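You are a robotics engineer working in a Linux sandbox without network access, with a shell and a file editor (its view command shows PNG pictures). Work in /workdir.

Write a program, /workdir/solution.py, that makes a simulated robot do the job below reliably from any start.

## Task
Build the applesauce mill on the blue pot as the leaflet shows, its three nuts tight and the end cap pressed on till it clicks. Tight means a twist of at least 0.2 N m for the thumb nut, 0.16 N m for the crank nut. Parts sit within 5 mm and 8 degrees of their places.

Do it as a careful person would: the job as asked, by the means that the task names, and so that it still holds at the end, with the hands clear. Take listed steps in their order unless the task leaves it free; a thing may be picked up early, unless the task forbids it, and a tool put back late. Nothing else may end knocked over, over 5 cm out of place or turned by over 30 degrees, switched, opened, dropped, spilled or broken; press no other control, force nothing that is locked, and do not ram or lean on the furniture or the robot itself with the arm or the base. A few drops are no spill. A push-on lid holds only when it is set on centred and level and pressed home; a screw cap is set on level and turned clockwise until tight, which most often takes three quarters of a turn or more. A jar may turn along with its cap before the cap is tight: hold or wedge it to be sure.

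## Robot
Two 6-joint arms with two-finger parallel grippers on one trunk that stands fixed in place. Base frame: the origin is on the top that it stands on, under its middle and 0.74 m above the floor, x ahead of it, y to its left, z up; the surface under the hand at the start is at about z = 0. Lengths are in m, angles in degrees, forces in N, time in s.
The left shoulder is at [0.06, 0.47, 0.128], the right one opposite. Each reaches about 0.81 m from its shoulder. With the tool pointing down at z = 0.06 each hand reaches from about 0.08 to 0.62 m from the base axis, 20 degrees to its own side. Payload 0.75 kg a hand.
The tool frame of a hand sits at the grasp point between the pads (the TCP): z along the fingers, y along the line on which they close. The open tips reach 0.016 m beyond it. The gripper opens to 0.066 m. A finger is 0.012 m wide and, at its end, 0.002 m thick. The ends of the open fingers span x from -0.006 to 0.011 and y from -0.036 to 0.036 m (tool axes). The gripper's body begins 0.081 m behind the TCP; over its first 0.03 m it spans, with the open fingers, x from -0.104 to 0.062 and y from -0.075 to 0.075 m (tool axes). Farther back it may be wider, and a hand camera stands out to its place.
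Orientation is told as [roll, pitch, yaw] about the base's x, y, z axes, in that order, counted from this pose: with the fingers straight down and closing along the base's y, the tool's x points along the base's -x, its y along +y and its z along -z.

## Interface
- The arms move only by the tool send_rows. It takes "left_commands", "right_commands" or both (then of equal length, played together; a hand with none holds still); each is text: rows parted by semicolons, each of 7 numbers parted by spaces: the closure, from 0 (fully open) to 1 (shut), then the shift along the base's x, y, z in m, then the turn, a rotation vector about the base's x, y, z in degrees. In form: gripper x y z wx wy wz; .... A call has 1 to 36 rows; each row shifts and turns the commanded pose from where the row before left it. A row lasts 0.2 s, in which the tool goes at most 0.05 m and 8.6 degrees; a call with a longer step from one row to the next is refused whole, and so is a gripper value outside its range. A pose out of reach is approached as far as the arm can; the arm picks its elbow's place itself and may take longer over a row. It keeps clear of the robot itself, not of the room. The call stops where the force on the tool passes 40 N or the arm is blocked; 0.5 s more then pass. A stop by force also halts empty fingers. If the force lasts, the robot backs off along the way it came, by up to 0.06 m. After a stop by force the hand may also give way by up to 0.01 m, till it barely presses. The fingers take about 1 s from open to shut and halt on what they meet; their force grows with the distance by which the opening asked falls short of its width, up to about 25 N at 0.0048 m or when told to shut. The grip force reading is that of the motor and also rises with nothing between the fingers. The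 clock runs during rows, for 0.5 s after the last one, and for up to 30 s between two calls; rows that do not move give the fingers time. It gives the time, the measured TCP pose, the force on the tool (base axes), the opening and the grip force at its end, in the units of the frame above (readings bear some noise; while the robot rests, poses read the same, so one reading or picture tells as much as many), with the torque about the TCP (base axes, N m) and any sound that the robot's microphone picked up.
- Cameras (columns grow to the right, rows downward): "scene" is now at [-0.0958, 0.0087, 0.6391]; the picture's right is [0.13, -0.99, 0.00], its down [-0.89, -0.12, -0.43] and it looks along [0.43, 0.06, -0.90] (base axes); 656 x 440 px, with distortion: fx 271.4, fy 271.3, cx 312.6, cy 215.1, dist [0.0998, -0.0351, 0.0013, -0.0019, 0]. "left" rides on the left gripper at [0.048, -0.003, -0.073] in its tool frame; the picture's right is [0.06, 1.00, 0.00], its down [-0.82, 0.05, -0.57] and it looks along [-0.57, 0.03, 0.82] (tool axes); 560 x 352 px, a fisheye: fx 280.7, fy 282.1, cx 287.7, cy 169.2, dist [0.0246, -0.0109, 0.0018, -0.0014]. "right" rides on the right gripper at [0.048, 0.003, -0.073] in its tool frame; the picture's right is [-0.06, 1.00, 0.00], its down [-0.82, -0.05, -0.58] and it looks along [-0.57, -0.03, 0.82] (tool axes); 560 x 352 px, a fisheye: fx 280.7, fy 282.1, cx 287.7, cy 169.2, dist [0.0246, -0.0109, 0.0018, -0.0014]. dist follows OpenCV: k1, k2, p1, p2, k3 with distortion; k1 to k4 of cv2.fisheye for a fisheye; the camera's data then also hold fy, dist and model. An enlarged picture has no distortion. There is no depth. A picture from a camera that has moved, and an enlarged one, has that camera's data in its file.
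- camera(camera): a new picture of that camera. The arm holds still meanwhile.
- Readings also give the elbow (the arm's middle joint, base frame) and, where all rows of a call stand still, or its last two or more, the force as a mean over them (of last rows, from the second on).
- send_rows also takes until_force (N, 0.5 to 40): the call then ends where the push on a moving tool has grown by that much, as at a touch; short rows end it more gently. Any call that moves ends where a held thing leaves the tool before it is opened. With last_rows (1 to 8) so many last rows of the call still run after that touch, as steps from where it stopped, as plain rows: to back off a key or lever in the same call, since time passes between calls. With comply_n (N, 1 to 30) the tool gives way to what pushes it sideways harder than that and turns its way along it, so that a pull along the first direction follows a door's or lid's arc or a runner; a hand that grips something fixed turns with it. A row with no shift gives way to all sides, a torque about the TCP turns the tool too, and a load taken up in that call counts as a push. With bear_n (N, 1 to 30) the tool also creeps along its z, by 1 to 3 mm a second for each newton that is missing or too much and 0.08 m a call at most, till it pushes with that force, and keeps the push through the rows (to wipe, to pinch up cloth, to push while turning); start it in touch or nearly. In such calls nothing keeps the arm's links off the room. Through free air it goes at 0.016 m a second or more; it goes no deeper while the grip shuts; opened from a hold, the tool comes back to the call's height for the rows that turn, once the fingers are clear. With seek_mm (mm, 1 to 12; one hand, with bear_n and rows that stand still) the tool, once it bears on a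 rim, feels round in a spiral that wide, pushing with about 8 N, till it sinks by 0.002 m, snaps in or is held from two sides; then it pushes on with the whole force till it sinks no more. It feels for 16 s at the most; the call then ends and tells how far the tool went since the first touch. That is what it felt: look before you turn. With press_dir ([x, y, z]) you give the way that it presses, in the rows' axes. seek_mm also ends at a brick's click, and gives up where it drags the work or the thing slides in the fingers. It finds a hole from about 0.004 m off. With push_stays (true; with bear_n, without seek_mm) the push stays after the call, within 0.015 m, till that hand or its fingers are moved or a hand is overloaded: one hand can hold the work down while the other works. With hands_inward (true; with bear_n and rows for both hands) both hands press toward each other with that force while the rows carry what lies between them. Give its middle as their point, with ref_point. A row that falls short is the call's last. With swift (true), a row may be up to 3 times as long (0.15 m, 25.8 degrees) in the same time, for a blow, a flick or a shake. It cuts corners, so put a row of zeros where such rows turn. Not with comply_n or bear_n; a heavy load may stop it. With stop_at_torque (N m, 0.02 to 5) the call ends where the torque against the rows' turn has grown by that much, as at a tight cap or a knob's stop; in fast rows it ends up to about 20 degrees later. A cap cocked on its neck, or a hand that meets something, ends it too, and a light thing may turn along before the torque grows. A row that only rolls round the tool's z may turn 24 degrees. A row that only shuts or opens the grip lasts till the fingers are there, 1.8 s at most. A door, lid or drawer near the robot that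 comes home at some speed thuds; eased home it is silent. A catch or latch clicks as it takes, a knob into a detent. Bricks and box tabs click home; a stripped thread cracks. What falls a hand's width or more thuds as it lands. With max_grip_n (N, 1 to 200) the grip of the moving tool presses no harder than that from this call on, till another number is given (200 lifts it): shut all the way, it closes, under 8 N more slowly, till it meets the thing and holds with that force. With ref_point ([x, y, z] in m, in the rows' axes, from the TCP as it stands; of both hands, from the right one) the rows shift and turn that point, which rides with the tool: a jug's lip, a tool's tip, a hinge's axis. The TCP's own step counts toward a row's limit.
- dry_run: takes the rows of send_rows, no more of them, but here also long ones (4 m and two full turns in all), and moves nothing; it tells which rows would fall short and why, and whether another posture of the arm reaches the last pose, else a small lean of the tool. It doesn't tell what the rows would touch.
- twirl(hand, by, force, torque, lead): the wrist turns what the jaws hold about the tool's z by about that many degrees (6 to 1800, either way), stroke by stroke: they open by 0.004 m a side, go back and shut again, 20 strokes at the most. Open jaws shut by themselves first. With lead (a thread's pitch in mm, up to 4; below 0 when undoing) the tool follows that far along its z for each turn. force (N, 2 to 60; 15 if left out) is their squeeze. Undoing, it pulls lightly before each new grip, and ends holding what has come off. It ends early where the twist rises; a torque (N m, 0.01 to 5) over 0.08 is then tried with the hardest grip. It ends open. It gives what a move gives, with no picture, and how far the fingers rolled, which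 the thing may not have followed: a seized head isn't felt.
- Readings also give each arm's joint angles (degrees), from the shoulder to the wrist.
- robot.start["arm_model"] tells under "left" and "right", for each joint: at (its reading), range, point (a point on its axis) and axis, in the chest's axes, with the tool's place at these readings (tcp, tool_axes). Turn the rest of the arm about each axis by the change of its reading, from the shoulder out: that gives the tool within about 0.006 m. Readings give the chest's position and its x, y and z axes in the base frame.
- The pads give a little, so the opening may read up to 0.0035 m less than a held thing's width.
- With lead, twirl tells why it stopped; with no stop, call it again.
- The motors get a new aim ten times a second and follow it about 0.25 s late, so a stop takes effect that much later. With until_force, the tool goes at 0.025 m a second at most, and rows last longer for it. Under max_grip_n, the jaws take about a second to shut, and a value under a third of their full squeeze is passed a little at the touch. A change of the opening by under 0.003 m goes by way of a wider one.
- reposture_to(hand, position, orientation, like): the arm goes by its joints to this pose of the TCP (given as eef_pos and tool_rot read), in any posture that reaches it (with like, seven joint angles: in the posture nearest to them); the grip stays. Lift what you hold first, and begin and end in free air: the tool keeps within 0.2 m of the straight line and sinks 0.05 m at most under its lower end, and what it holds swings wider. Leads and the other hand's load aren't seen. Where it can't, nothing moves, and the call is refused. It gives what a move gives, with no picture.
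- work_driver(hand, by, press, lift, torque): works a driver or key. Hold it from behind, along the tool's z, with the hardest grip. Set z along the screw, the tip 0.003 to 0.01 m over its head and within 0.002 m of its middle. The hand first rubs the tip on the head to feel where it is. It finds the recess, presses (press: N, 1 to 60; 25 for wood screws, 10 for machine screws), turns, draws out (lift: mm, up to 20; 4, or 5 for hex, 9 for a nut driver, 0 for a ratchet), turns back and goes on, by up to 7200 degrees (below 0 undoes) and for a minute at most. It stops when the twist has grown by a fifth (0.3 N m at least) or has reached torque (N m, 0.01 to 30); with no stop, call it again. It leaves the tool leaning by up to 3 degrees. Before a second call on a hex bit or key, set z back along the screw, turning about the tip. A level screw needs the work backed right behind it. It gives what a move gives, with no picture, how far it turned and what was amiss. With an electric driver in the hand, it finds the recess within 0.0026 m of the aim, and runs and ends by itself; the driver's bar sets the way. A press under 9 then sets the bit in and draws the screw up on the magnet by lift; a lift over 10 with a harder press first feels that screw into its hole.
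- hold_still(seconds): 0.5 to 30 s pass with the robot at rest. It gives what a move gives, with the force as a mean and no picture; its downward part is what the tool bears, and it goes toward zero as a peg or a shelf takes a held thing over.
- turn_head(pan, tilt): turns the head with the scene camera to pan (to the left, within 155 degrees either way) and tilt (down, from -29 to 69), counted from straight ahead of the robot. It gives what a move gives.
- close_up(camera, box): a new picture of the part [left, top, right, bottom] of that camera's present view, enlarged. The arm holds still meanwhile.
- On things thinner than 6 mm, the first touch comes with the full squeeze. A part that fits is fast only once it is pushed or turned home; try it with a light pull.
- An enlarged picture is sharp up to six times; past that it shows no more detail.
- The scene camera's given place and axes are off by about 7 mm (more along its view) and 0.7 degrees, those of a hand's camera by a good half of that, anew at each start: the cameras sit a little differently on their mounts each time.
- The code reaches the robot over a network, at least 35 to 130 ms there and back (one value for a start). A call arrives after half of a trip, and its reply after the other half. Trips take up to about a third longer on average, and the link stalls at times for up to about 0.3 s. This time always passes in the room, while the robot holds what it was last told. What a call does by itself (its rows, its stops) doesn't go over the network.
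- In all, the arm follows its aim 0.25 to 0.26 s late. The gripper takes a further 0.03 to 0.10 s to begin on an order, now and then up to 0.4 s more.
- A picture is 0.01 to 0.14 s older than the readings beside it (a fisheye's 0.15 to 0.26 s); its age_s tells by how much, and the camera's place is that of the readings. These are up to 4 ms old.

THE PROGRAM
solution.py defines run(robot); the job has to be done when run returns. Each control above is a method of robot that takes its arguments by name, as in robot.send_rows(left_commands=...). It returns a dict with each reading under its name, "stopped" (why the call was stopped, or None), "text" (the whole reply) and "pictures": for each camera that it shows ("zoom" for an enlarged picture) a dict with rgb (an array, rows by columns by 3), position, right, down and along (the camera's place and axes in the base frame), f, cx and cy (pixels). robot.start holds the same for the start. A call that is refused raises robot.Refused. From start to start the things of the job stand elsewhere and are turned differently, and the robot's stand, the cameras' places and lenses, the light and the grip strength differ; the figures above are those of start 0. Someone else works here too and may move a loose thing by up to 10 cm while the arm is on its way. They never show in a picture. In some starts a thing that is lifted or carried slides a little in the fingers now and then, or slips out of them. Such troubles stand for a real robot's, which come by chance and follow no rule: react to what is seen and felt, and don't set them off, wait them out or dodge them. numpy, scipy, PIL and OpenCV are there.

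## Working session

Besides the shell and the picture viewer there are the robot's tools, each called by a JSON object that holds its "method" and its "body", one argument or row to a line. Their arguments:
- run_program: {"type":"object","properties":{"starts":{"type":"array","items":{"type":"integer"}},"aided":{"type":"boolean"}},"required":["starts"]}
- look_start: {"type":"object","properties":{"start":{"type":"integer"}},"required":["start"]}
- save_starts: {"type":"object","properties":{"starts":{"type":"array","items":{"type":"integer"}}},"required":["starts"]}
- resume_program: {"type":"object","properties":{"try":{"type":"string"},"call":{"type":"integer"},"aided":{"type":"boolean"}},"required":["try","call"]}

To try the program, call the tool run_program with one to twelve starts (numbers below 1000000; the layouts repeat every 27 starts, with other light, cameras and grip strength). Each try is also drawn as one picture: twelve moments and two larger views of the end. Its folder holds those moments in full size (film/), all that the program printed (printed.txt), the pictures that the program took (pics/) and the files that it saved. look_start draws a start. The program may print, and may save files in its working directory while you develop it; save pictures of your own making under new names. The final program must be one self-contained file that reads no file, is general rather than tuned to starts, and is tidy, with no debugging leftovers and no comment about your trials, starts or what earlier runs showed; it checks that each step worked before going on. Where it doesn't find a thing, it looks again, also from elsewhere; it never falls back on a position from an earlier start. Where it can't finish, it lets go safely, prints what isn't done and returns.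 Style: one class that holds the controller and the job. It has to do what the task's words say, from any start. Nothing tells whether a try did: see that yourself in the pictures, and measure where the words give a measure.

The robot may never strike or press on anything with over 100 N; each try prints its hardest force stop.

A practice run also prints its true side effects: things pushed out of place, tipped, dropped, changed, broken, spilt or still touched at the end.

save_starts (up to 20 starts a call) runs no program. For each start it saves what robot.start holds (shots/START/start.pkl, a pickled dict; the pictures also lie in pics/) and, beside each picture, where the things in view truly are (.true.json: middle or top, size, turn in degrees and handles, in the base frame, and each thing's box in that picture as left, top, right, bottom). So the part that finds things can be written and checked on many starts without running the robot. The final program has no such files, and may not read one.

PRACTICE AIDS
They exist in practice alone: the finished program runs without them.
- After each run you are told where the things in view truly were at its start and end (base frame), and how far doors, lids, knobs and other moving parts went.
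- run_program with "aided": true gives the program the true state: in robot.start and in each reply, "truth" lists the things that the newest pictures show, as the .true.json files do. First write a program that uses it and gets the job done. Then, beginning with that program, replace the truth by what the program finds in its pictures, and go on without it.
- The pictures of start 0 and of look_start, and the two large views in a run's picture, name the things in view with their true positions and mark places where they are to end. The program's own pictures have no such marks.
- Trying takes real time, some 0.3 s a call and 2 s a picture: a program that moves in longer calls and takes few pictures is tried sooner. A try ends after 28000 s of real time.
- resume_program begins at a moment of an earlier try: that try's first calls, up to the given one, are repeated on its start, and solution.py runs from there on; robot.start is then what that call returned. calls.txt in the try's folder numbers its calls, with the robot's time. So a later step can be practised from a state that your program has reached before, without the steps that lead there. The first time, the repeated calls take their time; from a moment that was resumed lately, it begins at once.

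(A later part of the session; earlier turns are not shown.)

```bash
cd /workdir && cat src/00_head.py src/10_filter.py
```

```text
"""Builds the applesauce mill on the blue pot, step by step as its leaflet shows.

Every part has a small solid model. The models' outlines are fitted to the edges in the pictures, and one Kalman filter
joins these fits into the poses of the parts, of the cameras and of the hands, whose joint errors it learns on the way.
Models are given in mm, everything else in m; angles are in degrees unless a name says otherwise.
"""
import itertools
from collections import namedtuple

import cv2
import numpy as np
from numpy.linalg import inv, norm
from scipy.spatial import ConvexHull, KDTree
from scipy.spatial.transform import Rotation

MM = 0.001

# base: the part that it goes on; seat: its place there; entry: the height over the seat where it may first touch;
# period: the turn after which it looks the same, 0 if round; pads: the heights to grip it at; width: its width there.
Part = namedtuple('Part', 'base seat entry period pads width')
Mishap = RuntimeError


def pose(turn=(0, 0, 0), at=(0, 0, 0)):
    """A rigid transform from a rotation vector and a position."""
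    result = np.eye(4)
    result[:3, :3] = cv2.Rodrigues(np.radians(np.asarray(turn, float)))[0]
    result[:3, 3] = at
    return result


def shift(x=0.0, y=0.0, z=0.0):
    return pose(at=(x, y, z))


def spin(angle):
    return pose((0, 0, angle))


def twist(x):
    """The transform for a small step of three lengths and three angles in radians."""
    return pose(np.degrees(x[3:]), x[:3])


def untwist(T):
    return np.r_[T[:3, 3], Rotation.from_matrix(T[:3, :3]).as_rotvec()]


def step_between(a, b):
    """The shift and the turn, both in the base's axes, that lead from pose a to pose b."""
    return np.r_[b[:3, 3] - a[:3, 3], Rotation.from_matrix(b[:3, :3] @ a[:3, :3].T).as_rotvec(degrees=True)]


def stepped(T, step):
    result = pose(step[3:]) @ T
    result[:3, 3] = T[:3, 3] + step[:3]
    return result


def adjoint(T):
    R = T[:3, :3]
    return np.block([[R, np.cross(np.eye(3), T[:3, 3]) @ R], [np.zeros((3, 3)), R]])


def moved(T, points):
    return np.asarray(points) @ T[:3, :3].T + T[:3, 3]


def unit(v):
    return v / (norm(v, axis=-1, keepdims=True) + 1e-12)


def bearing(v):
    return np.degrees(np.arctan2(v[1], v[0]))


def lean(T):
    return np.degrees(np.arccos(np.clip(T[2, 2], -1, 1)))


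def wrapped(angle, period=360):
    return (angle + period / 2) % period - period / 2


def spread(mm, degrees):
    """The covariance of a pose from its standard deviations, each one number or three."""
    return np.diag(np.r_[np.ones(3) * mm * MM, np.radians(np.ones(3) * degrees)] ** 2)


def lathe(*profile, x=0):
    """A turned solid from its (radius, height) corners, listed anticlockwise."""
    return 'lathe', np.array(profile, float) * MM, np.array([x * MM, 0, 0])


def wire(points):
    """Edges without a body."""
    return 'wire', np.array(points, float) * MM, None


def hull(points):
    """A convex body without edges."""
    points = np.array(points, float) * MM
    return 'hull', points, np.unique(ConvexHull(points).equations.round(7), axis=0)


def block(x0, x1, y, z0, z1):
    return hull(list(itertools.product((x0, x1), (-y, y), (z0, z1))))


def ring(radius, z, x=0):
    a = np.linspace(0, 2 * np.pi, 33)
    return wire(np.c_[x + radius * np.cos(a), radius * np.sin(a), z + 0 * a])


def bore(radius, depth, x=0):
    """The edges of a hole through a plate."""
    upper = ring(radius, depth, x)
    return [upper, ('wire', upper[1], (x * MM, radius * MM, depth * MM))]


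def oblong(x0, x1, y, z):
    return wire([(x0, -y, z), (x1, -y, z), (x1, y, z), (x0, y, z), (x0, -y, z)])


def box(x0, x1, y, z0, z1):
    posts = [wire([(x, side, z0), (x, side, z1)]) for x in (x0, x1) for side in (-y, y)]
    return [block(x0, x1, y, z0, z1), oblong(x0, x1, y, z0), oblong(x0, x1, y, z1), *posts]


def pot_handle(s):
    legs = [wire([(s * 78, y, 64), (s * 93, y, 64)]) for y in (-26.9, -19.1, 19.1, 26.9)]
    bow = [wire([(s * x, -16, 64), (s * x, 16, 64)]) for x in (96.2, 104)]
    return [*legs, *bow, block(s * 78, s * 104, 26, 60, 64)]


def bowl_lug(s):
    stud = lathe((0, 80), (2.8, 80), (2.8, 100), (2.2, 101), (0, 101), x=s * 90)
    edge = wire([(s * 78, -16, 80), (s * 104, -16, 80), (s * 104, 16, 80), (s * 78, 16, 80)])
    return [block(s * 77, s * 104, 16, 76.5, 80), block(s * 77, s * 81, 16, 79, 80.6), edge, stud]


def paddle_blade(s):
    a = np.radians(np.r_[0, np.linspace(0, 90, 13), 90])
    r = np.r_[14.3, [45.2] * 13, 14.3]
    edge = np.c_[s * r * np.cos(a), s * r * np.sin(a), 2.9 + 16.8 * a / a[-1]]
    slices = [np.vstack([edge[i:i + 4], edge[[i, i + 3]] * (0.3, 0.3, 1)]) for i in (1, 4, 7, 10)]
    return [wire(edge), *[hull(np.vstack([p - (0, 0, 0.8), p - (0, 0, 2.5)])) for p in slices]]


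def board():
    return [wire([(0, 210, 2), (153, 210, 265), (153, -210, 265), (0, -210, 2), (0, 210, 2)]),
            hull([(x, y, z) for x, z in ((1, 0), (154, 265), (193, 0)) for y in (-209, 209)])]


def arm_base():
    """The foot of an arm. Parts may lie partly under its plate, which therefore only screens the view."""
    angles = np.radians(np.arange(22.5, 360, 45))
    plate = hull([(112 * np.cos(a), 112 * np.sin(a), z) for a in angles for z in (0, 8.5)])
    return [lathe((0, 0), (92, 0), (92, 5), (76, 6), (72, 75), (48, 76), (48, 150), (0, 150)), ('screen', *plate[1:])]


def finger(s, opening):
    def placed(points):
        return [(x, s * (opening / MM / 2 + y), z) for x, y, z in points]

    edge = [(16.6, 20, -25), (8.6, 1.6, 16), (8.6, -0.1, 16), (-1.4, -0.1, 16), (-20, 5.1, -35)]
    tip = edge + [(-1.4, 1.6, 16), (-17, 20, -25), (18.5, 5.1, -35)]
    root = [(x, y, z) for x in (-21, 20) for y, z in ((5, -35), (21, -25), (33, -38), (33, -81), (8, -81))]
    return [wire(placed(edge)), hull(placed(tip)), hull(placed(root))]


class MillBuilder:
    """The controller and the job."""

    SHAPES = {
        'pot': [lathe((0, 0), (74, 0), (77, 3.2), (77, 79.7), (73.5, 79.7), (0, 5)),
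                *pot_handle(1), *pot_handle(-1)],
        'collar': [lathe((53.7, 0), (71, 0), (71, 6.3), (82.1, 6.3), (82.1, 17.8), (53.7, 17.8))],
        'bowl': [lathe((41.1, 0), (53.4, 0), (53.4, 18), (60, 18), (60, 20.2), (54.8, 20.2), (78, 77), (79.3, 77),
                       (79.3, 80), (75, 80), (49.3, 13), (49.3, 4), (41.1, 4)), *bowl_lug(1), *bowl_lug(-1)],
        'sieve': [lathe((0, 0), (47.5, 0), (47.5, 2.4), (9.9, 2.4), (9.9, 21.7), (6.1, 21.7), (4.4, 19.6), (4.4, 4),
                        (0, 4))],
        'holder': box(-28, 28, 28, 0, 20),
        'finished mill': [lathe((0, 0), (100, 0), (100, 175), (0, 200))],
        'left base': arm_base(),
        'right base': arm_base(),
        'mast': [lathe((0, 0), (55, 0), (55, 45), (42, 45), (42, 95), (0, 95)),
                 hull([(x - 0.25 * z, y, 95 + z) for x in (-18, 18) for y in (-18, 18) for z in (0, 480)])],
        'leaflet': board(),
        'other leaflet': board(),
        'spindle': [lathe((0, 0), (2.5, 0), (4, 1.5), (4, 15), (0, 15)), *box(-5.5, 5.5, 5.5, 15, 35.8),
                    lathe((0, 36), (5, 36), (5, 89.3), (0, 89.3)), *box(-3.4, 3.4, 3.4, 89.3, 96.3),
                    lathe((0, 97.3), (2.8, 97.3), (2.8, 107.8), (1.9, 109), (0, 109))],
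        'paddle': [lathe((0, 0), (14.3, 0), (14.3, 39.9), (0, 39.9)), oblong(-6, 6, 6, 40.01), *paddle_blade(1),
                   *paddle_blade(-1)],
        'spring': [lathe((6.9, 1), (8.55, 1), (8.55, 21.8), (6.9, 21.8))],
        'washer': [lathe((5.7, 0), (13, 0), (13, 6.5), (12.5, 7), (6.4, 7), (5.7, 6))],
        'bar': [*box(-104, 104, 16, 0, 10), *bore(3.6, 10, 90), *bore(3.6, 10, -90), *bore(8.3, 10)],
        'first thumb nut': [lathe((3.3, 0), (12.4, 0), (12.15, 14), (3.3, 14))],
        'second thumb nut': [lathe((3.3, 0), (12.4, 0), (12.15, 14), (3.3, 14))],
        'bush': [lathe((5.3, 0), (7.9, 0), (7.9, 9.5), (13, 9.5), (13, 17.5), (12.6, 18), (6.1, 18), (5.3, 17.2))],
        'crank': [lathe((0, 0), (11, 0), (11, 9.1), (0, 9.1)), oblong(-3.7, 3.7, 3.7, 9.11), block(8, 53, 7.7, 0, 9.2),
                  *[wire([(8, y, z), (52, y, z)]) for y in (-7.7, 7.7) for z in (0, 9.1)],
                  lathe((0, 0), (11, 0), (11, 8.8), (4, 8.8), (4, 47.9), (2, 50), (0, 50), x=60)],
        'crank nut': [lathe((3.2, 0), (13.2, 0), (13.1, 15), (3.2, 15))],
        'grip': [lathe((4.6, 0), (11.3, 0), (11.3, 8.8), (13.5, 19.8), (13.5, 28), (11, 31), (5.4, 31), (4.6, 30.3))],
        'cap': [lathe((0, 0), (9, 0), (9, 12.9), (6, 15.1), (4, 15.8), (0, 16))],
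    }
    # The leaflet's steps, in their order.
    PARTS = {
        'collar': Part('pot', (0, 0, 73.5), 6, 0, (12,), 28.6),
        'bowl': Part('collar', (0, 0, 0), 18, 180, (55,), 3),
        'sieve': Part('bowl', (0, 0, 4), 10, 0, (11,), 19.8),
        'spindle': Part('sieve', (0, 0, 6), 16, 90, (72, 84), 10),
        'paddle': Part('spindle', (0, 0, -2), 111, 180, (30,), 28.6),
        'spring': Part('spindle', (0, 0, 38), 71, 0, (13,), 18),
        'washer': Part('spindle', (0, 0, 61), 48, 0, (5,), 26),
        'bar': Part('bowl', (0, 0, 80), 39, 180, (5.5,), 32),
        'first thumb nut': Part('bowl', (90, 0, 90), 11, 0, (7,), 24.5),
        'second thumb nut': Part('bowl', (-90, 0, 90), 11, 0, (7,), 24.5),
        'bush': Part('spindle', (0, 0, 70.5), 39, 0, (15,), 26),
        'crank': Part('spindle', (0, 0, 89), 20, 360, (5.5,), 15.6),
        'crank nut': Part('spindle', (0, 0, 98.6), 11, 0, (8,), 26.2),
        'grip': Part('crank', (60, 0, 9), 41, 0, (23,), 27),
        'cap': Part('crank', (60, 0, 41), 9, 0, (7,), 18),
    }
    TORQUES = {'first thumb nut': 0.2, 'second thumb nut': 0.2, 'crank nut': 0.16}
    # The crank nut needs more to spare, since it also rubs on the crank.
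    SPARE_TORQUES = {'first thumb nut': 0.07, 'second thumb nut': 0.07, 'crank nut': 0.14}
    # The turn back that brings the spindle's square to the middle of its play in the crank after tightening.
    CRANK_PLAY = 14
    # A nut starts so many mm, and as many turns, above its seat.
    THREAD = 6
    # The leans with which a part that has fallen over comes to rest.
    TOPPLED = {'spindle': (90, 102), 'spring': (90,), 'first thumb nut': (90,), 'second thumb nut': (90,),
               'bush': (62, 90, 180), 'crank': (92, -92), 'crank nut': (90,), 'grip': (84,), 'cap': (90,)}
    # What is looked for, the plainest things first.
    SOUGHT = ('leaflet', 'other leaflet', 'bowl', 'pot', 'collar', 'sieve', 'bar', 'paddle', 'holder',
              'first thumb nut', 'second thumb nut', 'washer', 'bush', 'crank nut', 'grip', 'cap', 'crank', 'spring')
    # Log lightness against the picture, log red over green and log blue over green; then how much each may vary.
    COLOURS = {
        ('paddle', 'first thumb nut', 'second thumb nut', 'cap'): ((-0.3, 0.85, -0.08), (0.6, 0.25, 0.15)),
        ('washer',): ((-0.5, 0.24, -0.9), (0.7, 0.15, 0.25)),
        ('collar', 'bar', 'crank nut'): ((-0.65, -0.06, 0.08), (0.45, 0.12, 0.15)),
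        ('bush', 'leaflet', 'other leaflet'): ((0.55, 0, 0), (0.35, 0.12, 0.15)),
        ('grip', 'holder'): ((0, 0.22, -0.28), (0.5, 0.18, 0.24)),
        ('pot', 'bowl', 'sieve', 'spindle', 'spring', 'crank'): ((0, 0.05, -0.05), (0.5, 0.15, 0.2)),
    }
    # The gripper's rail, its camera, its motor and the housing on its far side.
    GRIPPER = [block(-24, 22, 76, -112, -81), block(42, 64, 11, -92, -72), block(-28, 28, 28, -225, -112),
               block(-106, -24, 24, -145, -90)]
    HANDS = ('left', 'right')
    UPPER_ARM, FOREARM, WRIST = 0.30594, 0.3, 0.1997
    JOINT_RANGE = np.array([(-165, 165), (-45, 76), (14, 160), (-150, 150), (15, 123), (-168, 168)])
    JOINT_STOPS = JOINT_RANGE[:, 1] + (8, 4, 5, 20, 2, 6)
    JOINT_ERRORS = (1.5, 1.5, 1.5, 2.5, 1.5, 2.5, 0.5, 0.5, 0.5)
    WIDEST = 0.066
    DOWN = pose((0, 180, 0))
    PAD = np.array([0.002, 0, 0.012])
    TILTS = (0, 15, 30, 45, 60, -15, -30, -40)
    TABLE = np.array([(-0.03, -0.58), (0.74, 0.62)])
    MAP, CELL, MAP_CORNER = (330, 500), 0.004, np.array([-0.4, -1.0])

    def __init__(self, robot):
        start = robot.start
        self.robot, self.random = robot, np.random.default_rng(0)
        self.parent, self.local, self.slot, self.errors, self.cov = {}, {}, {}, {}, np.zeros((0, 0))
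        self.lens = {word + ' camera': picture for word, picture in start['pictures'].items()}
        self.shoulder = {h: np.add(start['chest position'], start['arm_model'][h]['point'][1]) for h in self.HANDS}
        self.read = {h: self.reading(start, h) for h in self.HANDS}
        self.aim = {h: self.posture(h, self.read[h]) for h in self.HANDS}
        self.droop = {h: np.zeros(6) for h in self.HANDS}
        self.closure = {h: 0.0 for h in self.HANDS}
        self.opening = {h: start[h + '_opening'] for h in self.HANDS}
        self.joints = {h: start[h + '_joint angles'] for h in self.HANDS}
        self.given_mount = {h: inv(self.read[h]) @ self.given_pose(start['pictures'][h]) for h in self.HANDS}
        self.skins = {name: self.skin(shape, 0.003) for name, shape in self.SHAPES.items()}
        self.body = self.skin(self.GRIPPER, 0.012)
        self.finger = self.skin(finger(1, 0), 0.006)
        self.unknown = np.zeros(self.MAP, np.float32)
        self.origin, self.misses, self.setbacks = {}, [], 0
        self.thread, self.clicked = dict.fromkeys(self.TORQUES, self.THREAD), False
        self.add_frame('mast', None, np.eye(4), spread(0, 0))
        for hand in self.HANDS:
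            self.add_frame(hand + ' base', None, shift(*self.shoulder[hand][:2]), spread(0, 0))
            self.errors[hand + ' arm'] = np.zeros(9)
            self.add_frame(hand + ' arm', None, self.read[hand], np.diag(np.radians(self.JOINT_ERRORS) ** 2))
            self.add_frame(hand, hand + ' arm', np.eye(4), spread(0.8, 0.2))
            self.add_frame(hand + ' camera', hand, self.given_mount[hand], spread(5, 0.4))

    # ---- Kinematics. A posture is six angles: swivel, shoulder, elbow, forearm roll, wrist bend and tool roll. ----

    def links(self, hand, posture):
        """The frames at the shoulder, the elbow, the wrist and the tool."""
        swivel, shoulder, elbow, roll, bend, tool_roll = posture
        frames = [pose((0, 0, swivel), self.shoulder[hand]) @ pose((0, shoulder, 0))]
        frames.append(frames[0] @ pose((0, elbow, 0), (0, 0, self.UPPER_ARM)))
        frames.append(frames[1] @ pose((0, 0, roll), (0, 0, self.FOREARM)) @ pose((0, bend, 0)))
        frames.append(frames[2] @ pose((0, 0, tool_roll), (0, 0, self.WRIST)))
        return frames

    def posture(self, hand, tool):
        """The elbow-up posture for a tool pose; out of reach, its elbow is straight."""
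        a, b = self.UPPER_ARM, self.FOREARM
        wrist = tool[:3, 3] - self.WRIST * tool[:3, 2] - self.shoulder[hand]
        elbow = np.arccos(np.clip((wrist @ wrist - a * a - b * b) / (2 * a * b), -1, 1))
        shoulder = np.arccos(wrist[2] / norm(wrist)) - np.arctan2(b * np.sin(elbow), a + b * np.cos(elbow))
        shoulder, elbow = np.degrees([shoulder, elbow])
        rest = inv(spin(bearing(wrist)) @ pose((0, shoulder + elbow, 0))) @ tool
        roll, tool_roll = bearing(rest[:2, 2]), bearing(rest[2, :2] * (-1, 1))
        return np.array([bearing(wrist), shoulder, elbow, roll, lean(rest), tool_roll])

    def joint_room(self, posture):
        """How far each joint is from the nearer end of its range."""
        return np.minimum(posture - self.JOINT_RANGE[:, 0], self.JOINT_RANGE[:, 1] - posture)

    def true_tool(self, hand, read, errors):
        """The tool's pose for a read one, given six joint offsets and three sags in radians."""
        posture = self.posture(hand, read)
        sag = np.sin(np.radians(np.cumsum(posture[[1, 2, 4]]))) * errors[6:]
        return self.links(hand, posture + np.degrees(errors[:6] + [0, sag[0], sag[1], 0, sag[2], 0]))[3]

    def as_read(self, hand, tool):
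        """What the robot would read with the hand truly at this pose."""
        goal, read = tool @ inv(self.local[hand]), tool
        for _ in range(4):
            read = self.links(hand, self.posture(hand, read))[3]
            read = read @ inv(self.true_tool(hand, read, self.errors[hand + ' arm'])) @ goal
        return read

    # ---- The filter: a tree of frames, each with an uncertain pose in its parent. None is the base frame. ----

    def add_frame(self, name, parent, local, covariance):
        """Adds a frame, or forgets all that was known of it."""
        if name not in self.slot:
            self.slot[name] = slice(len(self.cov), len(self.cov) + len(covariance))
            self.cov = np.pad(self.cov, (0, len(covariance)))
        slot = self.slot[name]
        self.parent[name], self.local[name] = parent, local
        self.cov[slot, :] = self.cov[:, slot] = 0
        self.cov[slot, slot] = covariance

    def chain(self, name):
        return [name] + self.chain(self.parent[name]) if name else []

    def where(self, name, within=None):
        result = np.eye(4)
        for frame in self.chain(name):
            result = self.local[frame] @ result
        return inv(self.where(within)) @ result if within else result

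    def sensitivity(self, name, within):
        """How a frame's pose within another one changes with the state, in its own axes."""
        result, here = np.zeros((6, len(self.cov))), inv(self.where(name))
        for sign, start in ((1, name), (-1, within)):
            for frame in self.chain(start):
                effect = sign * adjoint(here @ self.where(frame))
                if frame in self.errors:
                    hand, back = frame.split()[0], inv(self.local[frame])
                    nudged = [self.true_tool(hand, self.read[hand], self.errors[frame] + e) for e in 1e-5 * np.eye(9)]
                    effect = effect @ np.array([untwist(back @ T) / 1e-5 for T in nudged]).T
                result[:, self.slot[frame]] += effect
        return result

    def doubt(self, name, within):
        J = self.sensitivity(name, within)
        return J @ self.cov @ J.T + spread(0.02, 0.02)

    def learn(self, name, within, information, pull):
        """Takes in a measurement of one frame within another, given in information form."""
        J = self.sensitivity(name, within)
        gain = self.cov @ J.T @ inv(np.eye(6) + information @ J @ self.cov @ J.T)
        change = gain @ pull
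        self.cov = self.cov - gain @ information @ J @ self.cov
        self.cov = (self.cov + self.cov.T) / 2
        for frame in self.local:
            if frame in self.errors:
                hand = frame.split()[0]
                self.errors[frame] = self.errors[frame] + change[self.slot[frame]]
                self.local[frame] = self.true_tool(hand, self.read[hand], self.errors[frame])
            else:
                self.local[frame] = self.local[frame] @ twist(change[self.slot[frame]])

    def loosen(self, name, covariance, pivot=np.eye(4)):
        """Allows for an unknown motion about a pivot, which is given in the frame itself."""
        self.cov[self.slot[name], self.slot[name]] += adjoint(pivot) @ covariance @ adjoint(pivot).T

    def attach(self, name, parent):
        """From now on the frame moves with another parent."""
        change = np.eye(len(self.cov))
        change[self.slot[name]] = self.sensitivity(name, parent)
        self.local[name], self.parent[name] = self.where(name, parent), parent
        self.cov = change @ self.cov @ change.T

    def track(self, hand, read):
        """Follows a new reading. The hand's small error beyond the joint model fades as the arm moves on."""
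        step = step_between(self.read[hand], read)
        kept = np.exp(-(norm(step[:3]) + 0.003 * norm(step[3:]) + 0.002) / 0.2)
        slot = self.slot[hand]
        self.cov[slot, :] *= kept
        self.cov[:, slot] *= kept
        self.cov[slot, slot] += (1 - kept ** 2) * spread(0.8, 0.2)
        self.local[hand] = twist(kept * untwist(self.local[hand]))
        self.read[hand] = read
        self.local[hand + ' arm'] = self.true_tool(hand, read, self.errors[hand + ' arm'])
```

```bash
cd /workdir; cat src/20_vision.py src/30_motion.py
```

```text
    # ---- Models as a camera sees them ----

    def shape(self, name):
        if name in self.HANDS:
            return [*finger(1, self.opening[name]), *finger(-1, self.opening[name]), *self.GRIPPER]
        return self.SHAPES[name]

    def things(self):
        return [name for name in self.SHAPES if name in self.local]

    @staticmethod
    def outline(shape, eye, gap):
        """Points on the creases and silhouettes, their tangents, and the same points just off the surface."""
        pieces = []

        def line(a, b, lift):
            count = int(norm(b - a) / gap + 0.7)
            points = a + (np.arange(count)[:, None] + 0.5) / max(count, 1) * (b - a)
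            pieces.append((points, np.tile(unit(b - a), (count, 1)), points + lift))

        for kind, corners, extra in shape:
            if kind == 'wire':
                along = np.r_[0, np.cumsum(norm(np.diff(corners, axis=0), axis=1))]
                at = np.arange(gap / 2, along[-1], gap)
                points = np.array([np.interp(at, along, column) for column in corners.T]).T
                tangents = unit(np.diff(corners, axis=0))[np.searchsorted(along, at) - 1]
                if extra is None:
                    pieces.append((points, tangents, points))
                else:
                    x, radius, depth = extra
                    lower = points - (0, 0, depth)
                    mouth = lower + (eye - lower) * depth / max(eye[2], depth)
                    seen = norm(mouth[:, :2] - (x, 0), axis=1) < radius
                    pieces.append((lower[seen], tangents[seen], mouth[seen]))
            elif kind == 'lathe':
                centre = extra
                sides = np.roll(corners, -1, 0) - corners
                outward = unit(sides)[:, ::-1] * (1, -1)
                view = eye - centre
                for i, (r, z) in enumerate(corners):
                    if r > 0 and outward[i] @ outward[i - 1] < 0.92:
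                        a = np.linspace(0, 2 * np.pi, int(np.clip(2 * np.pi * r / gap, 8, 240)), endpoint=False)
                        radial = np.c_[np.cos(a), np.sin(a), 0 * a]
                        points, lift = centre + r * radial + (0, 0, z), 0.15 * MM * unit(outward[i] + outward[i - 1])
                        lifted = points + lift[0] * radial + (0, 0, lift[1])
                        pieces.append((points, np.cross((0, 0, 1), radial), lifted))
                    if outward[i, 0] > 0.3:
                        facing = (r + outward[i, 1] / outward[i, 0] * (z - view[2])) / (norm(view[:2]) + 1e-9)
                        if abs(facing) < 0.95:
                            for a in np.arctan2(view[1], view[0]) + np.arccos(facing) * np.array([1, -1]):
                                plane = np.array([(np.cos(a), np.sin(a), 0), (0, 0, 1)])
                                start = centre + corners[i] @ plane
                                line(start, start + sides[i] @ plane, 0.15 * MM * outward[i] @ plane)
        return [np.vstack(column) for column in zip(*pieces)]

    @staticmethod
    def hidden(shape, points, eye, margin=-0.15 * MM):
        """Which points the shape hides from the eye."""
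        result, ray = np.zeros(len(points), bool), eye - points
        with np.errstate(all='ignore'):
            for kind, corners, extra in shape:
                if kind in ('hull', 'screen'):
                    slope = ray @ extra[:, :3].T
                    t = (margin - points @ extra[:, :3].T - extra[:, 3]) / slope
                    result |= np.where(slope < 0, t, 0).max(1, initial=0) < np.where(slope >= 0, t, 1).min(1, initial=1)
                elif kind == 'lathe':
                    p, (r, z), (dr, dz) = points - extra, corners.T, (np.roll(corners, -1, 0) - corners).T
                    dz = np.where(abs(dz) < 1e-6, 1e-6, dz)
                    u, v = r + (p[:, 2:] - z) * dr / dz, ray[:, 2:] * dr / dz
                    a = (ray * ray)[:, :2].sum(1, keepdims=True) - v * v
                    b = (ray * p)[:, :2].sum(1, keepdims=True) - u * v
                    root = np.sqrt(b * b - a * ((p * p)[:, :2].sum(1, keepdims=True) - u * u))
                    for t in ((root - b) / a, -(root + b) / a):
                        share = (p[:, 2:] + t * ray[:, 2:] - z) / dz
                        result |= ((t > 0) & (t < 1) & (share >= 0) & (share <= 1)).any(1)
        return result

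    def in_sight(self, points, camera, but=(), eye=None):
        """Which points of the base frame no known thing and no hand hides from the camera, or from another eye."""
        result, eye = np.ones(len(points), bool), self.where(camera)[:3, 3] if eye is None else eye
        for name in (*self.HANDS, *self.things()):
            if name not in but:
                shape = self.shape(name)[:6] if camera == name + ' camera' else self.shape(name)
                margin, back = 0.7 * MM if name in self.HANDS else -0.15 * MM, inv(self.where(name))
                result[result] = ~self.hidden(shape, moved(back, points[result]), moved(back, eye), margin)
        return result

    # ---- Pictures ----

    @staticmethod
    def given_pose(picture):
        result = pose(at=picture['position'])
        axes = np.array([picture['right'], picture['down'], picture['along']]).T
        result[:3, :3] = Rotation.from_matrix(axes).as_matrix()
        return result

    @staticmethod
    def project(picture, points):
        """The pixels of points in the camera's frame."""
        flat = points[:, :2] / np.maximum(points[:, 2:], 0.01)
        r2 = (flat * flat).sum(1, keepdims=True) + 1e-18
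        if picture.get('model') == 'fisheye':
            angle = np.arctan(np.sqrt(r2))
            flat = flat * angle / np.sqrt(r2) * np.polyval([*picture['dist'][::-1], 1], angle ** 2)
        elif picture.get('model') == 'radial':
            flat = flat * np.polyval([*picture['dist'][1::-1], 1], np.minimum(r2, 2))
        return flat * (picture['f'], picture.get('fy', picture['f'])) + (picture['cx'], picture['cy'])

    @staticmethod
    def inside(picture, pixels):
        return ((pixels > 3) & (pixels < np.array(picture['rgb'].shape[1::-1]) - 4)).all(-1)

    def take(self, camera, points=None):
        """A new picture, enlarged to the given points of the base frame; None if they are out of view."""
        lens, word = self.lens[camera], camera.split()[0]
        if points is None:
            picture = self.robot.camera(camera=word)['pictures'][word]
        else:
            size = np.array(lens['rgb'].shape[1::-1])
            pixels = self.project(lens, moved(inv(self.where(camera)), points))
            low, high = np.clip(pixels.min(0), 0, size), np.clip(pixels.max(0), 0, size)
            if (high - low).min() < 2:
                return None
            half = np.maximum((high - low) / 2, 32)
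            middle = np.clip((low + high) / 2, half, size - half)
            frame = [int(round(v)) for v in (*(middle - half), *(middle + half))]
            picture = self.robot.close_up(camera=word, box=frame)['pictures']['zoom']
        if word in self.HANDS:
            self.track(word, self.given_pose(picture) @ inv(self.given_mount[word]))
        return dict(picture, camera=camera, smooth=cv2.GaussianBlur(picture['rgb'].astype(np.float32), (0, 0), 0.8))

    @staticmethod
    def edge_field(smooth):
        """The strength of thinned edges, from 0 to 1, and the cosine and sine of twice their normal's angle."""
        level = cv2.blur(smooth, (5, 5)) + 25
        gx, gy = (cv2.Sobel(smooth, -1, i, 1 - i, scale=1 / 8) / level for i in (1, 0))
        cos, sin = (cv2.GaussianBlur(g.mean(2), (0, 0), 0.7) for g in (gx * gx - gy * gy, 2 * gx * gy))
        power = np.hypot(cos, sin) + 1e-12
        strength = power / (power + 0.015 ** 2) * (power / cv2.dilate(power, np.ones((3, 3)))) ** 2
        return strength, cos / power, sin / power

    def edge_maps(self, picture, slack):
        """For each of 12 directions, how well an edge within some pixels of slack supports an outline point."""
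        if 'edges' not in picture:
            strength, cos, sin = self.edge_field(picture['smooth'])
            picture['edges'] = [(strength * np.clip(cos * np.cos(a) + sin * np.sin(a), 0, 1) ** 3).astype(np.float32)
                                for a in np.arange(12) * np.pi / 6]
        if slack not in picture:
            disc = cv2.getStructuringElement(cv2.MORPH_ELLIPSE, (2 * slack + 1,) * 2)
            maps = np.array([cv2.GaussianBlur(cv2.dilate(e, disc), (0, 0), 0.6 * slack + 0.6)
                             for e in picture['edges']])
            picture[slack] = maps - 0.5 * maps.mean(0)
        return picture[slack]

    def nearest_edges(self, picture, pixels, normals, reach):
        """For each outline point, the distance along its normal to the likeliest edge, and that edge's strength."""
        at, along = np.arange(-reach - 1, reach + 1.1, 0.5), normals[:, ::-1] * (1, -1)
        lines = [((pixels + o * along)[:, None] + at[:, None] * normals[:, None]).astype(np.float32)
                 for o in (-2, 0, 2)]
        colours = [cv2.remap(picture['smooth'], line, None, cv2.INTER_CUBIC, borderMode=cv2.BORDER_REPLICATE)
                   for line in lines]
        colour = np.mean(colours, 0)
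        slope = colour[:, 2:] - colour[:, :-2]
        steep = norm(slope, axis=2)
        before, here, after = steep[:, :-2], steep[:, 1:-1], steep[:, 2:]
        askew = norm(np.diff(colours, axis=0), axis=3).mean(0)[:, 2:-2] / (here + 1e-6)
        contrast = norm(slope / (colour[:, 1:-1] + 25), axis=2)[:, 1:-1]
        peak = (here >= before) & (here > after) & (contrast > 0.01)
        offset = (at[2:-2] + 0.25 * (before - after) / np.minimum(before - 2 * here + after, -1e-9)) * peak
        strength = contrast ** 2 / (contrast ** 2 + 0.035 ** 2) * peak / (1 + askew ** 4)
        best = np.arange(len(pixels)), (strength * contrast ** 0.3 * np.exp(-2 * (at[2:-2] / reach) ** 2)).argmax(1)
        return offset[best], strength[best] * self.inside(picture, pixels)

    def traced(self, picture, T, points, tangents):
        """An outline's pixels, their normals, the bins of those, and how the pixels move with the pose."""
        pixels = self.project(picture, moved(T, points))
        normals = unit(self.project(picture, moved(T, points + 1e-4 * tangents)) - pixels)[:, ::-1] * (1, -1)
        motion = [(self.project(picture, moved(T @ twist(e), points)) - pixels) / 1e-6 for e in 1e-6 * np.eye(6)]
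        return pixels, normals, np.round(bearing(normals.T) / 15).astype(int) % 12, np.stack(motion, 2)

    def visible_outline(self, picture, name, T, border=0):
        camera, eye = picture['camera'], inv(T)[:3, 3]
        points, tangents, lifted = self.outline(self.shape(name), eye, 4 * norm(eye) / picture['f'])
        pixels = self.project(picture, moved(T, points))
        keep = ((pixels > 3 - border) & (pixels < np.array(picture['rgb'].shape[1::-1]) - 4 + border)).all(1)
        if name not in self.HANDS:
            keep[keep] = ~self.hidden(self.shape(name), lifted[keep], eye)
        keep[keep] = self.in_sight(moved(self.where(camera) @ T, lifted[keep]), camera, but=[name])
        return points[keep], tangents[keep]

    def coarse_fit(self, picture, outline, T, covariance):
        """Slides the outline over the picture, then lets a shrinking cloud of poses find the best one."""
        points, tangents = (column[::len(column) // 300 + 1] for column in outline)
        pixels, normals, bins, motion = self.traced(picture, T, points, tangents)
        height, width = picture['rgb'].shape[:2]
        slide, prior = motion.mean(0), inv(covariance)
        range_2d = slide @ covariance @ slide.T + 2 * np.eye(2)
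        gain = covariance @ slide.T @ inv(range_2d)
        across = np.einsum('ij,ijk->ik', normals, motion)
        warp = np.sqrt(abs(np.einsum('ij,jk,ik->i', across, covariance - gain @ slide @ covariance, across).mean()))
        reach, slack = int(min(3.5 * np.sqrt(range_2d.max()), 220)), 1 if warp < 3 else 3
        maps, side = self.edge_maps(picture, slack), 2 * reach + 1
        score = np.zeros((side, side), np.float32)
        for (x, y), direction in zip(np.round(pixels).astype(int) - reach, bins):
            x0, y0, x1, y1 = max(x, 0), max(y, 0), min(x + side, width), min(y + side, height)
            if x0 < x1 and y0 < y1:
                score[y0 - y:y1 - y, x0 - x:x1 - x] += maps[direction, y0:y1, x0:x1]
        slides = np.stack(np.meshgrid(*[np.arange(side) - reach] * 2), 2).reshape(-1, 2)
        best = gain @ slides[np.argmax(score.ravel() / len(bins) - 0.004 * (slides @ inv(range_2d) * slides).sum(1))]
        cloud = inv(prior + slide.T @ slide / (1 + warp) ** 2)
        for slack in [slack] * 4 + [1] * 3 + [0] * 4:
            steps = self.random.standard_normal((300, 6)) @ np.linalg.cholesky(cloud + 1e-13 * np.eye(6)).T
            pixels, _, bins, _ = self.traced(picture, T @ twist(best), points, tangents)
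            x, y = np.round(pixels[:, :, None] + motion @ steps.T).astype(int).transpose(1, 2, 0)
            score = self.edge_maps(picture, slack)[bins, y.clip(0, height - 1), x.clip(0, width - 1)].mean(1)
            elite = steps[np.argsort(0.002 * ((best + steps) @ prior * (best + steps)).sum(1) - score)[:30]]
            best, cloud = best + elite.mean(0), 0.3 * cloud + 0.7 * elite.T @ elite / 30
        return best

    def fit(self, picture, name, T, covariance):
        """Fits a model that is expected at pose T in the camera's frame; None if too little of it is in view."""
        outline = self.visible_outline(picture, name, T, border=20)
        if len(outline[0]) < 16:
            return None
        step = self.coarse_fit(picture, outline, T, covariance)
        outline = self.visible_outline(picture, name, T @ twist(step))
        if len(outline[0]) < 16:
            return None
        variance = 0.3 ** 2 + (0.12 * MM * picture['f'] / norm(moved(T, outline[0]), axis=1)) ** 2
        for reach in (3, 3, 2, 2, 2):
            pixels, normals, _, motion = self.traced(picture, T @ twist(step), *outline)
            offset, strength = self.nearest_edges(picture, pixels, normals, reach)
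            across = np.einsum('ij,ijk->ik', normals, motion)
            weight = strength / (1 + (2 * offset / reach) ** 2) ** 2 * min(1, 30 / len(offset)) / variance
            information = across.T @ (weight[:, None] * across)
            pull = across.T @ (weight * offset) + information @ step
            step = np.linalg.solve(information + inv(covariance), pull)
        support = strength * (abs(offset) < 1.3)
        return dict(pose=T @ twist(step), information=information, pull=pull, quality=support.mean(), pixels=pixels,
                    support=support, surprise=np.sqrt(step @ inv(covariance) @ step))

    def measure(self, picture, name, roomy=False):
        """Fits a known thing and, if it is there, learns from that. Tells whether it is; None if it is hidden."""
        def merit(fit):
            share = fit['support'].sum() / max(len(fit['support']), len(found['support']))
            return share - 0.02 * max(0, fit['surprise'] ** 2 - 4) * bool(self.parent[name])

        camera = picture['camera']
        expected, doubt = self.where(name, camera), self.doubt(name, camera)
        found = self.fit(picture, name, expected, doubt)
        if found is None:
            return None
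        if roomy and (found['quality'] < 0.85 or found['surprise'] > 4):
            leeway = self.leeway(name)
            tries = [self.fit(picture, name, expected, doubt + leeway) for _ in range(2)]
            shifted = max(filter(None, tries), key=merit, default=None)
            handicap = np.interp(found['surprise'], (3.5, 4, 5.5, 6), (0.1, 0, -0.04, -1))
            if shifted and shifted['quality'] > 0.5 and merit(shifted) > found['quality'] + handicap:
                self.loosen(name, leeway * max(1, shifted['surprise'] / 2) ** (0 if self.parent[name] else 4))
                found = shifted
        plain = found['quality'] > 0.8 and len(found['support']) > 100
        there = bool(found['quality'] > 0.42 and found['surprise'] < (10 if plain else 6))
        if there and (roomy or found['surprise'] < np.interp(found['quality'], (0.55, 0.8, 0.81), (2.5, 6, 10))):
            self.learn(name, camera, found['information'], found['pull'])
        return there

    def leeway(self, name):
        """How far a thing may have moved unnoticed, in the fingers or where it stands."""
        if self.parent[name] in self.HANDS:
            pivot = adjoint(inv(self.local[name]) @ shift(*self.PAD))
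            return pivot @ spread((4, 0.3, 4), (2, 8, 2)) @ pivot.T
        turn = 8 if name not in self.PARTS or self.PARTS[name].period or self.toppled(name) else 0
        return spread((2, 2, 3), (2, 2, turn)) if self.parent[name] else self.level(name, (6, 6, 0), (0, 0, turn))

    def toppled(self, name):
        return lean(self.where(name)) > 30

    def middle(self, name):
        """The place on the table under a thing's middle."""
        return shift(*moved(self.where(name), self.skins[name].mean(0))[:2])

    def level(self, name, mm, degrees):
        """The covariance of a thing's pose from standard deviations in the base's axes."""
        axes = adjoint(inv(self.where(name)) @ self.middle(name))
        return axes @ spread(mm, degrees) @ axes.T

    def around(self, name, radius=0.012):
        """Points round a thing, with a margin."""
        points = moved(self.where(name), self.skins[name][::7])
        return (points + radius * np.vstack([np.eye(3), -np.eye(3)])[:, None]).reshape(-1, 3)

    def refind(self, picture, name, frame, changes, leeway, poor=0.54):
        """If a thing fits poorly, tries these changes of a frame that carries it, and keeps a clearly better one."""
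        camera, before, covariance = picture['camera'], self.local[frame], self.cov.copy()

        def evidence(change, level=0.55):
            self.local[frame] = before @ change
            found = self.fit(picture, name, self.where(name, camera), self.doubt(name, camera))
            return (found['support'] - level).sum() if found else 0

        if evidence(np.eye(4), poor) < 0:
            self.loosen(frame, leeway)
            scores = [evidence(change) for change in changes]
            if max(scores) > max(evidence(np.eye(4)), 0) * 1.3 + 10:
                self.local[frame] = before @ changes[np.argmax(scores)]
                return
        self.local[frame], self.cov = before, covariance

    def regain(self, camera, name):
        """Looks for a part that has slid or swung a long way in the fingers. Tells whether it is still there."""
        picture, pads = self.take(camera, self.around(name, 0.02)), inv(self.local[name]) @ shift(*self.PAD)
        slips = [shift(z=-drop * MM) @ pads @ pose((0, swing, 0)) @ inv(pads)
                 for drop, swing in itertools.product(range(0, 36, 7), range(-30, 31, 15))]
        self.refind(picture, name, name, slips, self.leeway(name) + spread(0, (0, 0, 15 * (name == 'spindle'))))
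        return self.measure(picture, name, roomy=True)

    def look(self, camera, name, margin=0.012, landmarks=()):
        """Takes a picture of a thing and measures the landmarks and the thing in it. Tells which of them are there."""
        picture = self.take(camera, self.around(name, margin))
        names, there = [n for n in landmarks if n != name] + [name], {}
        for n in names:
            if picture and n in ('bar', 'crank') and n in self.mill():
                turns = [spin(a - self.PARTS[n].period / 2) for a in range(0, self.PARTS[n].period, 9)]
                self.refind(picture, n, self.parent[n], turns, spread((2, 2, 0), (0, 0, 4)))
            elif picture and n in ('bar', 'crank') and n == name:
                slides = [shift(x) for x in np.arange(-0.1, 0.101, 0.01)]
                self.refind(picture, n, n, slides, spread((5, 2, 0), (0, 0, 2)), poor=0.75)
            there[n] = picture and self.measure(picture, n, roomy=n in (name, 'crank'))
        if there[name] is False and camera != 'scene camera':
            # In a wider view, ribs and coils that the model lacks matter less.
            there[name] = bool(self.measure(self.take(camera, self.around(name, margin + 0.05)), name, roomy=True))
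        if there[name] is False and camera == f'{self.parent[name]} camera':
            there[name] = self.regain(camera, name)
        return there

    # ---- Motion ----

    @staticmethod
    def reading(reply, hand):
        turn = Rotation.from_euler('xyz', reply[hand + '_tool_rot'], degrees=True).as_rotvec(degrees=True)
        return pose(turn, reply[hand + '_eef_pos']) @ pose((0, 180, 0))

    def note(self, reply):
        for hand in self.HANDS:
            self.track(hand, self.reading(reply, hand))
            self.opening[hand], self.joints[hand] = reply[hand + '_opening'], reply[hand + '_joint angles']
        heard = str(reply.get('heard'))
        self.clicked = (self.clicked or 'snap' in heard or 'click' in heard) and 'pop' not in heard
        return reply

    def reset_aim(self, hand):
        """Gives the arm its aim outright, so that it is known exactly; rows only ever change it."""
        tool = self.links(hand, self.aim[hand])[3]
        turn = Rotation.from_matrix((tool @ self.DOWN)[:3, :3]).as_euler('xyz', degrees=True)
        self.note(self.robot.reposture_to(hand=hand, position=tool[:3, 3].tolist(), orientation=turn.tolist(),
                                          like=self.joints[hand]))

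    def slack(self, posture):
        """How far each joint's aim has to lead against gravity, and how much farther till friction lets it follow."""
        reach = np.sin(np.radians(np.cumsum(posture[[1, 2, 4]]))) @ (self.UPPER_ARM, self.FOREARM, self.WRIST / 3)
        return (np.array([0, 0.28 - 3.4 * reach, -0.4, 0, 0, 0]),
                np.array([0.16, 0.25 + 1.6 * reach, 0.4, 0.12, 0.15, 0.1]))

    def lead(self, hand):
        """How far each joint's aim is ahead of the joint; beyond the joint's play, this tells of a contact."""
        posture = self.posture(hand, self.read[hand])
        return self.aim[hand] - self.droop[hand] - self.slack(posture)[0] - posture

    def relax(self, hand):
        self.send(hand, [self.aim[hand] - self.lead(hand)], rest=1)

    @staticmethod
    def row(closure, step):
        return ' '.join(f'{v:.5f}' for v in (closure, *step))

    def send(self, hand, aims, rest=2):
        """Leads the arm's aim through these postures, in rows of a permitted length."""
        steps = []
        for a, b in zip([self.aim[hand], *aims], aims):
            for count in itertools.count(1):
                tools = [self.links(hand, posture)[3] for posture in np.linspace(a, b, count + 1)]
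                pieces = [step_between(*pair) for pair in zip(tools, tools[1:])]
                if all(norm(piece[:3]) < 0.045 and norm(piece[3:]) < 8.4 for piece in pieces):
                    break
            steps += pieces
            self.aim[hand] = b
        return self.play(hand, steps + [np.zeros(6)] * rest)

    def roll(self, hand, angle, pace):
        """Turns the last joint alone, clockwise as seen from the wrist. Gives the torque against that."""
        count, axis = int(abs(angle) / pace) + 1, self.links(hand, self.aim[hand])[3][:3, 2]
        self.aim[hand] = self.aim[hand] + (0, 0, 0, 0, 0, angle)
        reply = self.play(hand, [np.r_[0, 0, 0, axis * angle / count]] * count)
        return -self.read[hand][:3, 2] @ reply[hand + '_ft_torque']

    def play(self, hand, steps):
        rows = [self.row(self.closure[hand], step) for step in steps]
        for first in range(0, len(rows), 36):
            reply = self.note(self.robot.send_rows(**{hand + '_commands': ';'.join(rows[first:first + 36])}))
            if reply['stopped']:
                raise Mishap(f"the {hand} arm was stopped: {reply['stopped']}")
        return reply

    def follow(self, hand, tools, free=True, rest=2):
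        """Takes the hand through these true poses, leading each joint by its play. Free moves teach the droop."""
        last, lead, aims = self.posture(hand, self.read[hand]), self.lead(hand), []
        for tool in tools:
            posture = np.minimum(self.posture(hand, self.as_read(hand, tool)), self.JOINT_STOPS)
            sag, play = self.slack(posture)
            lead = np.clip(lead + 4 * (posture - last), -play, play)
            aims.append(posture + self.droop[hand] + sag + lead)
            last = posture
        reply = self.send(hand, aims, rest)
        lead, play = self.lead(hand), self.slack(last)[1]
        if abs(lead).max() > 9:
            raise Mishap(f'the {hand} arm falls short of its goal')
        if free:
            self.droop[hand] += lead - np.clip(lead, -play, play)
        return reply
```

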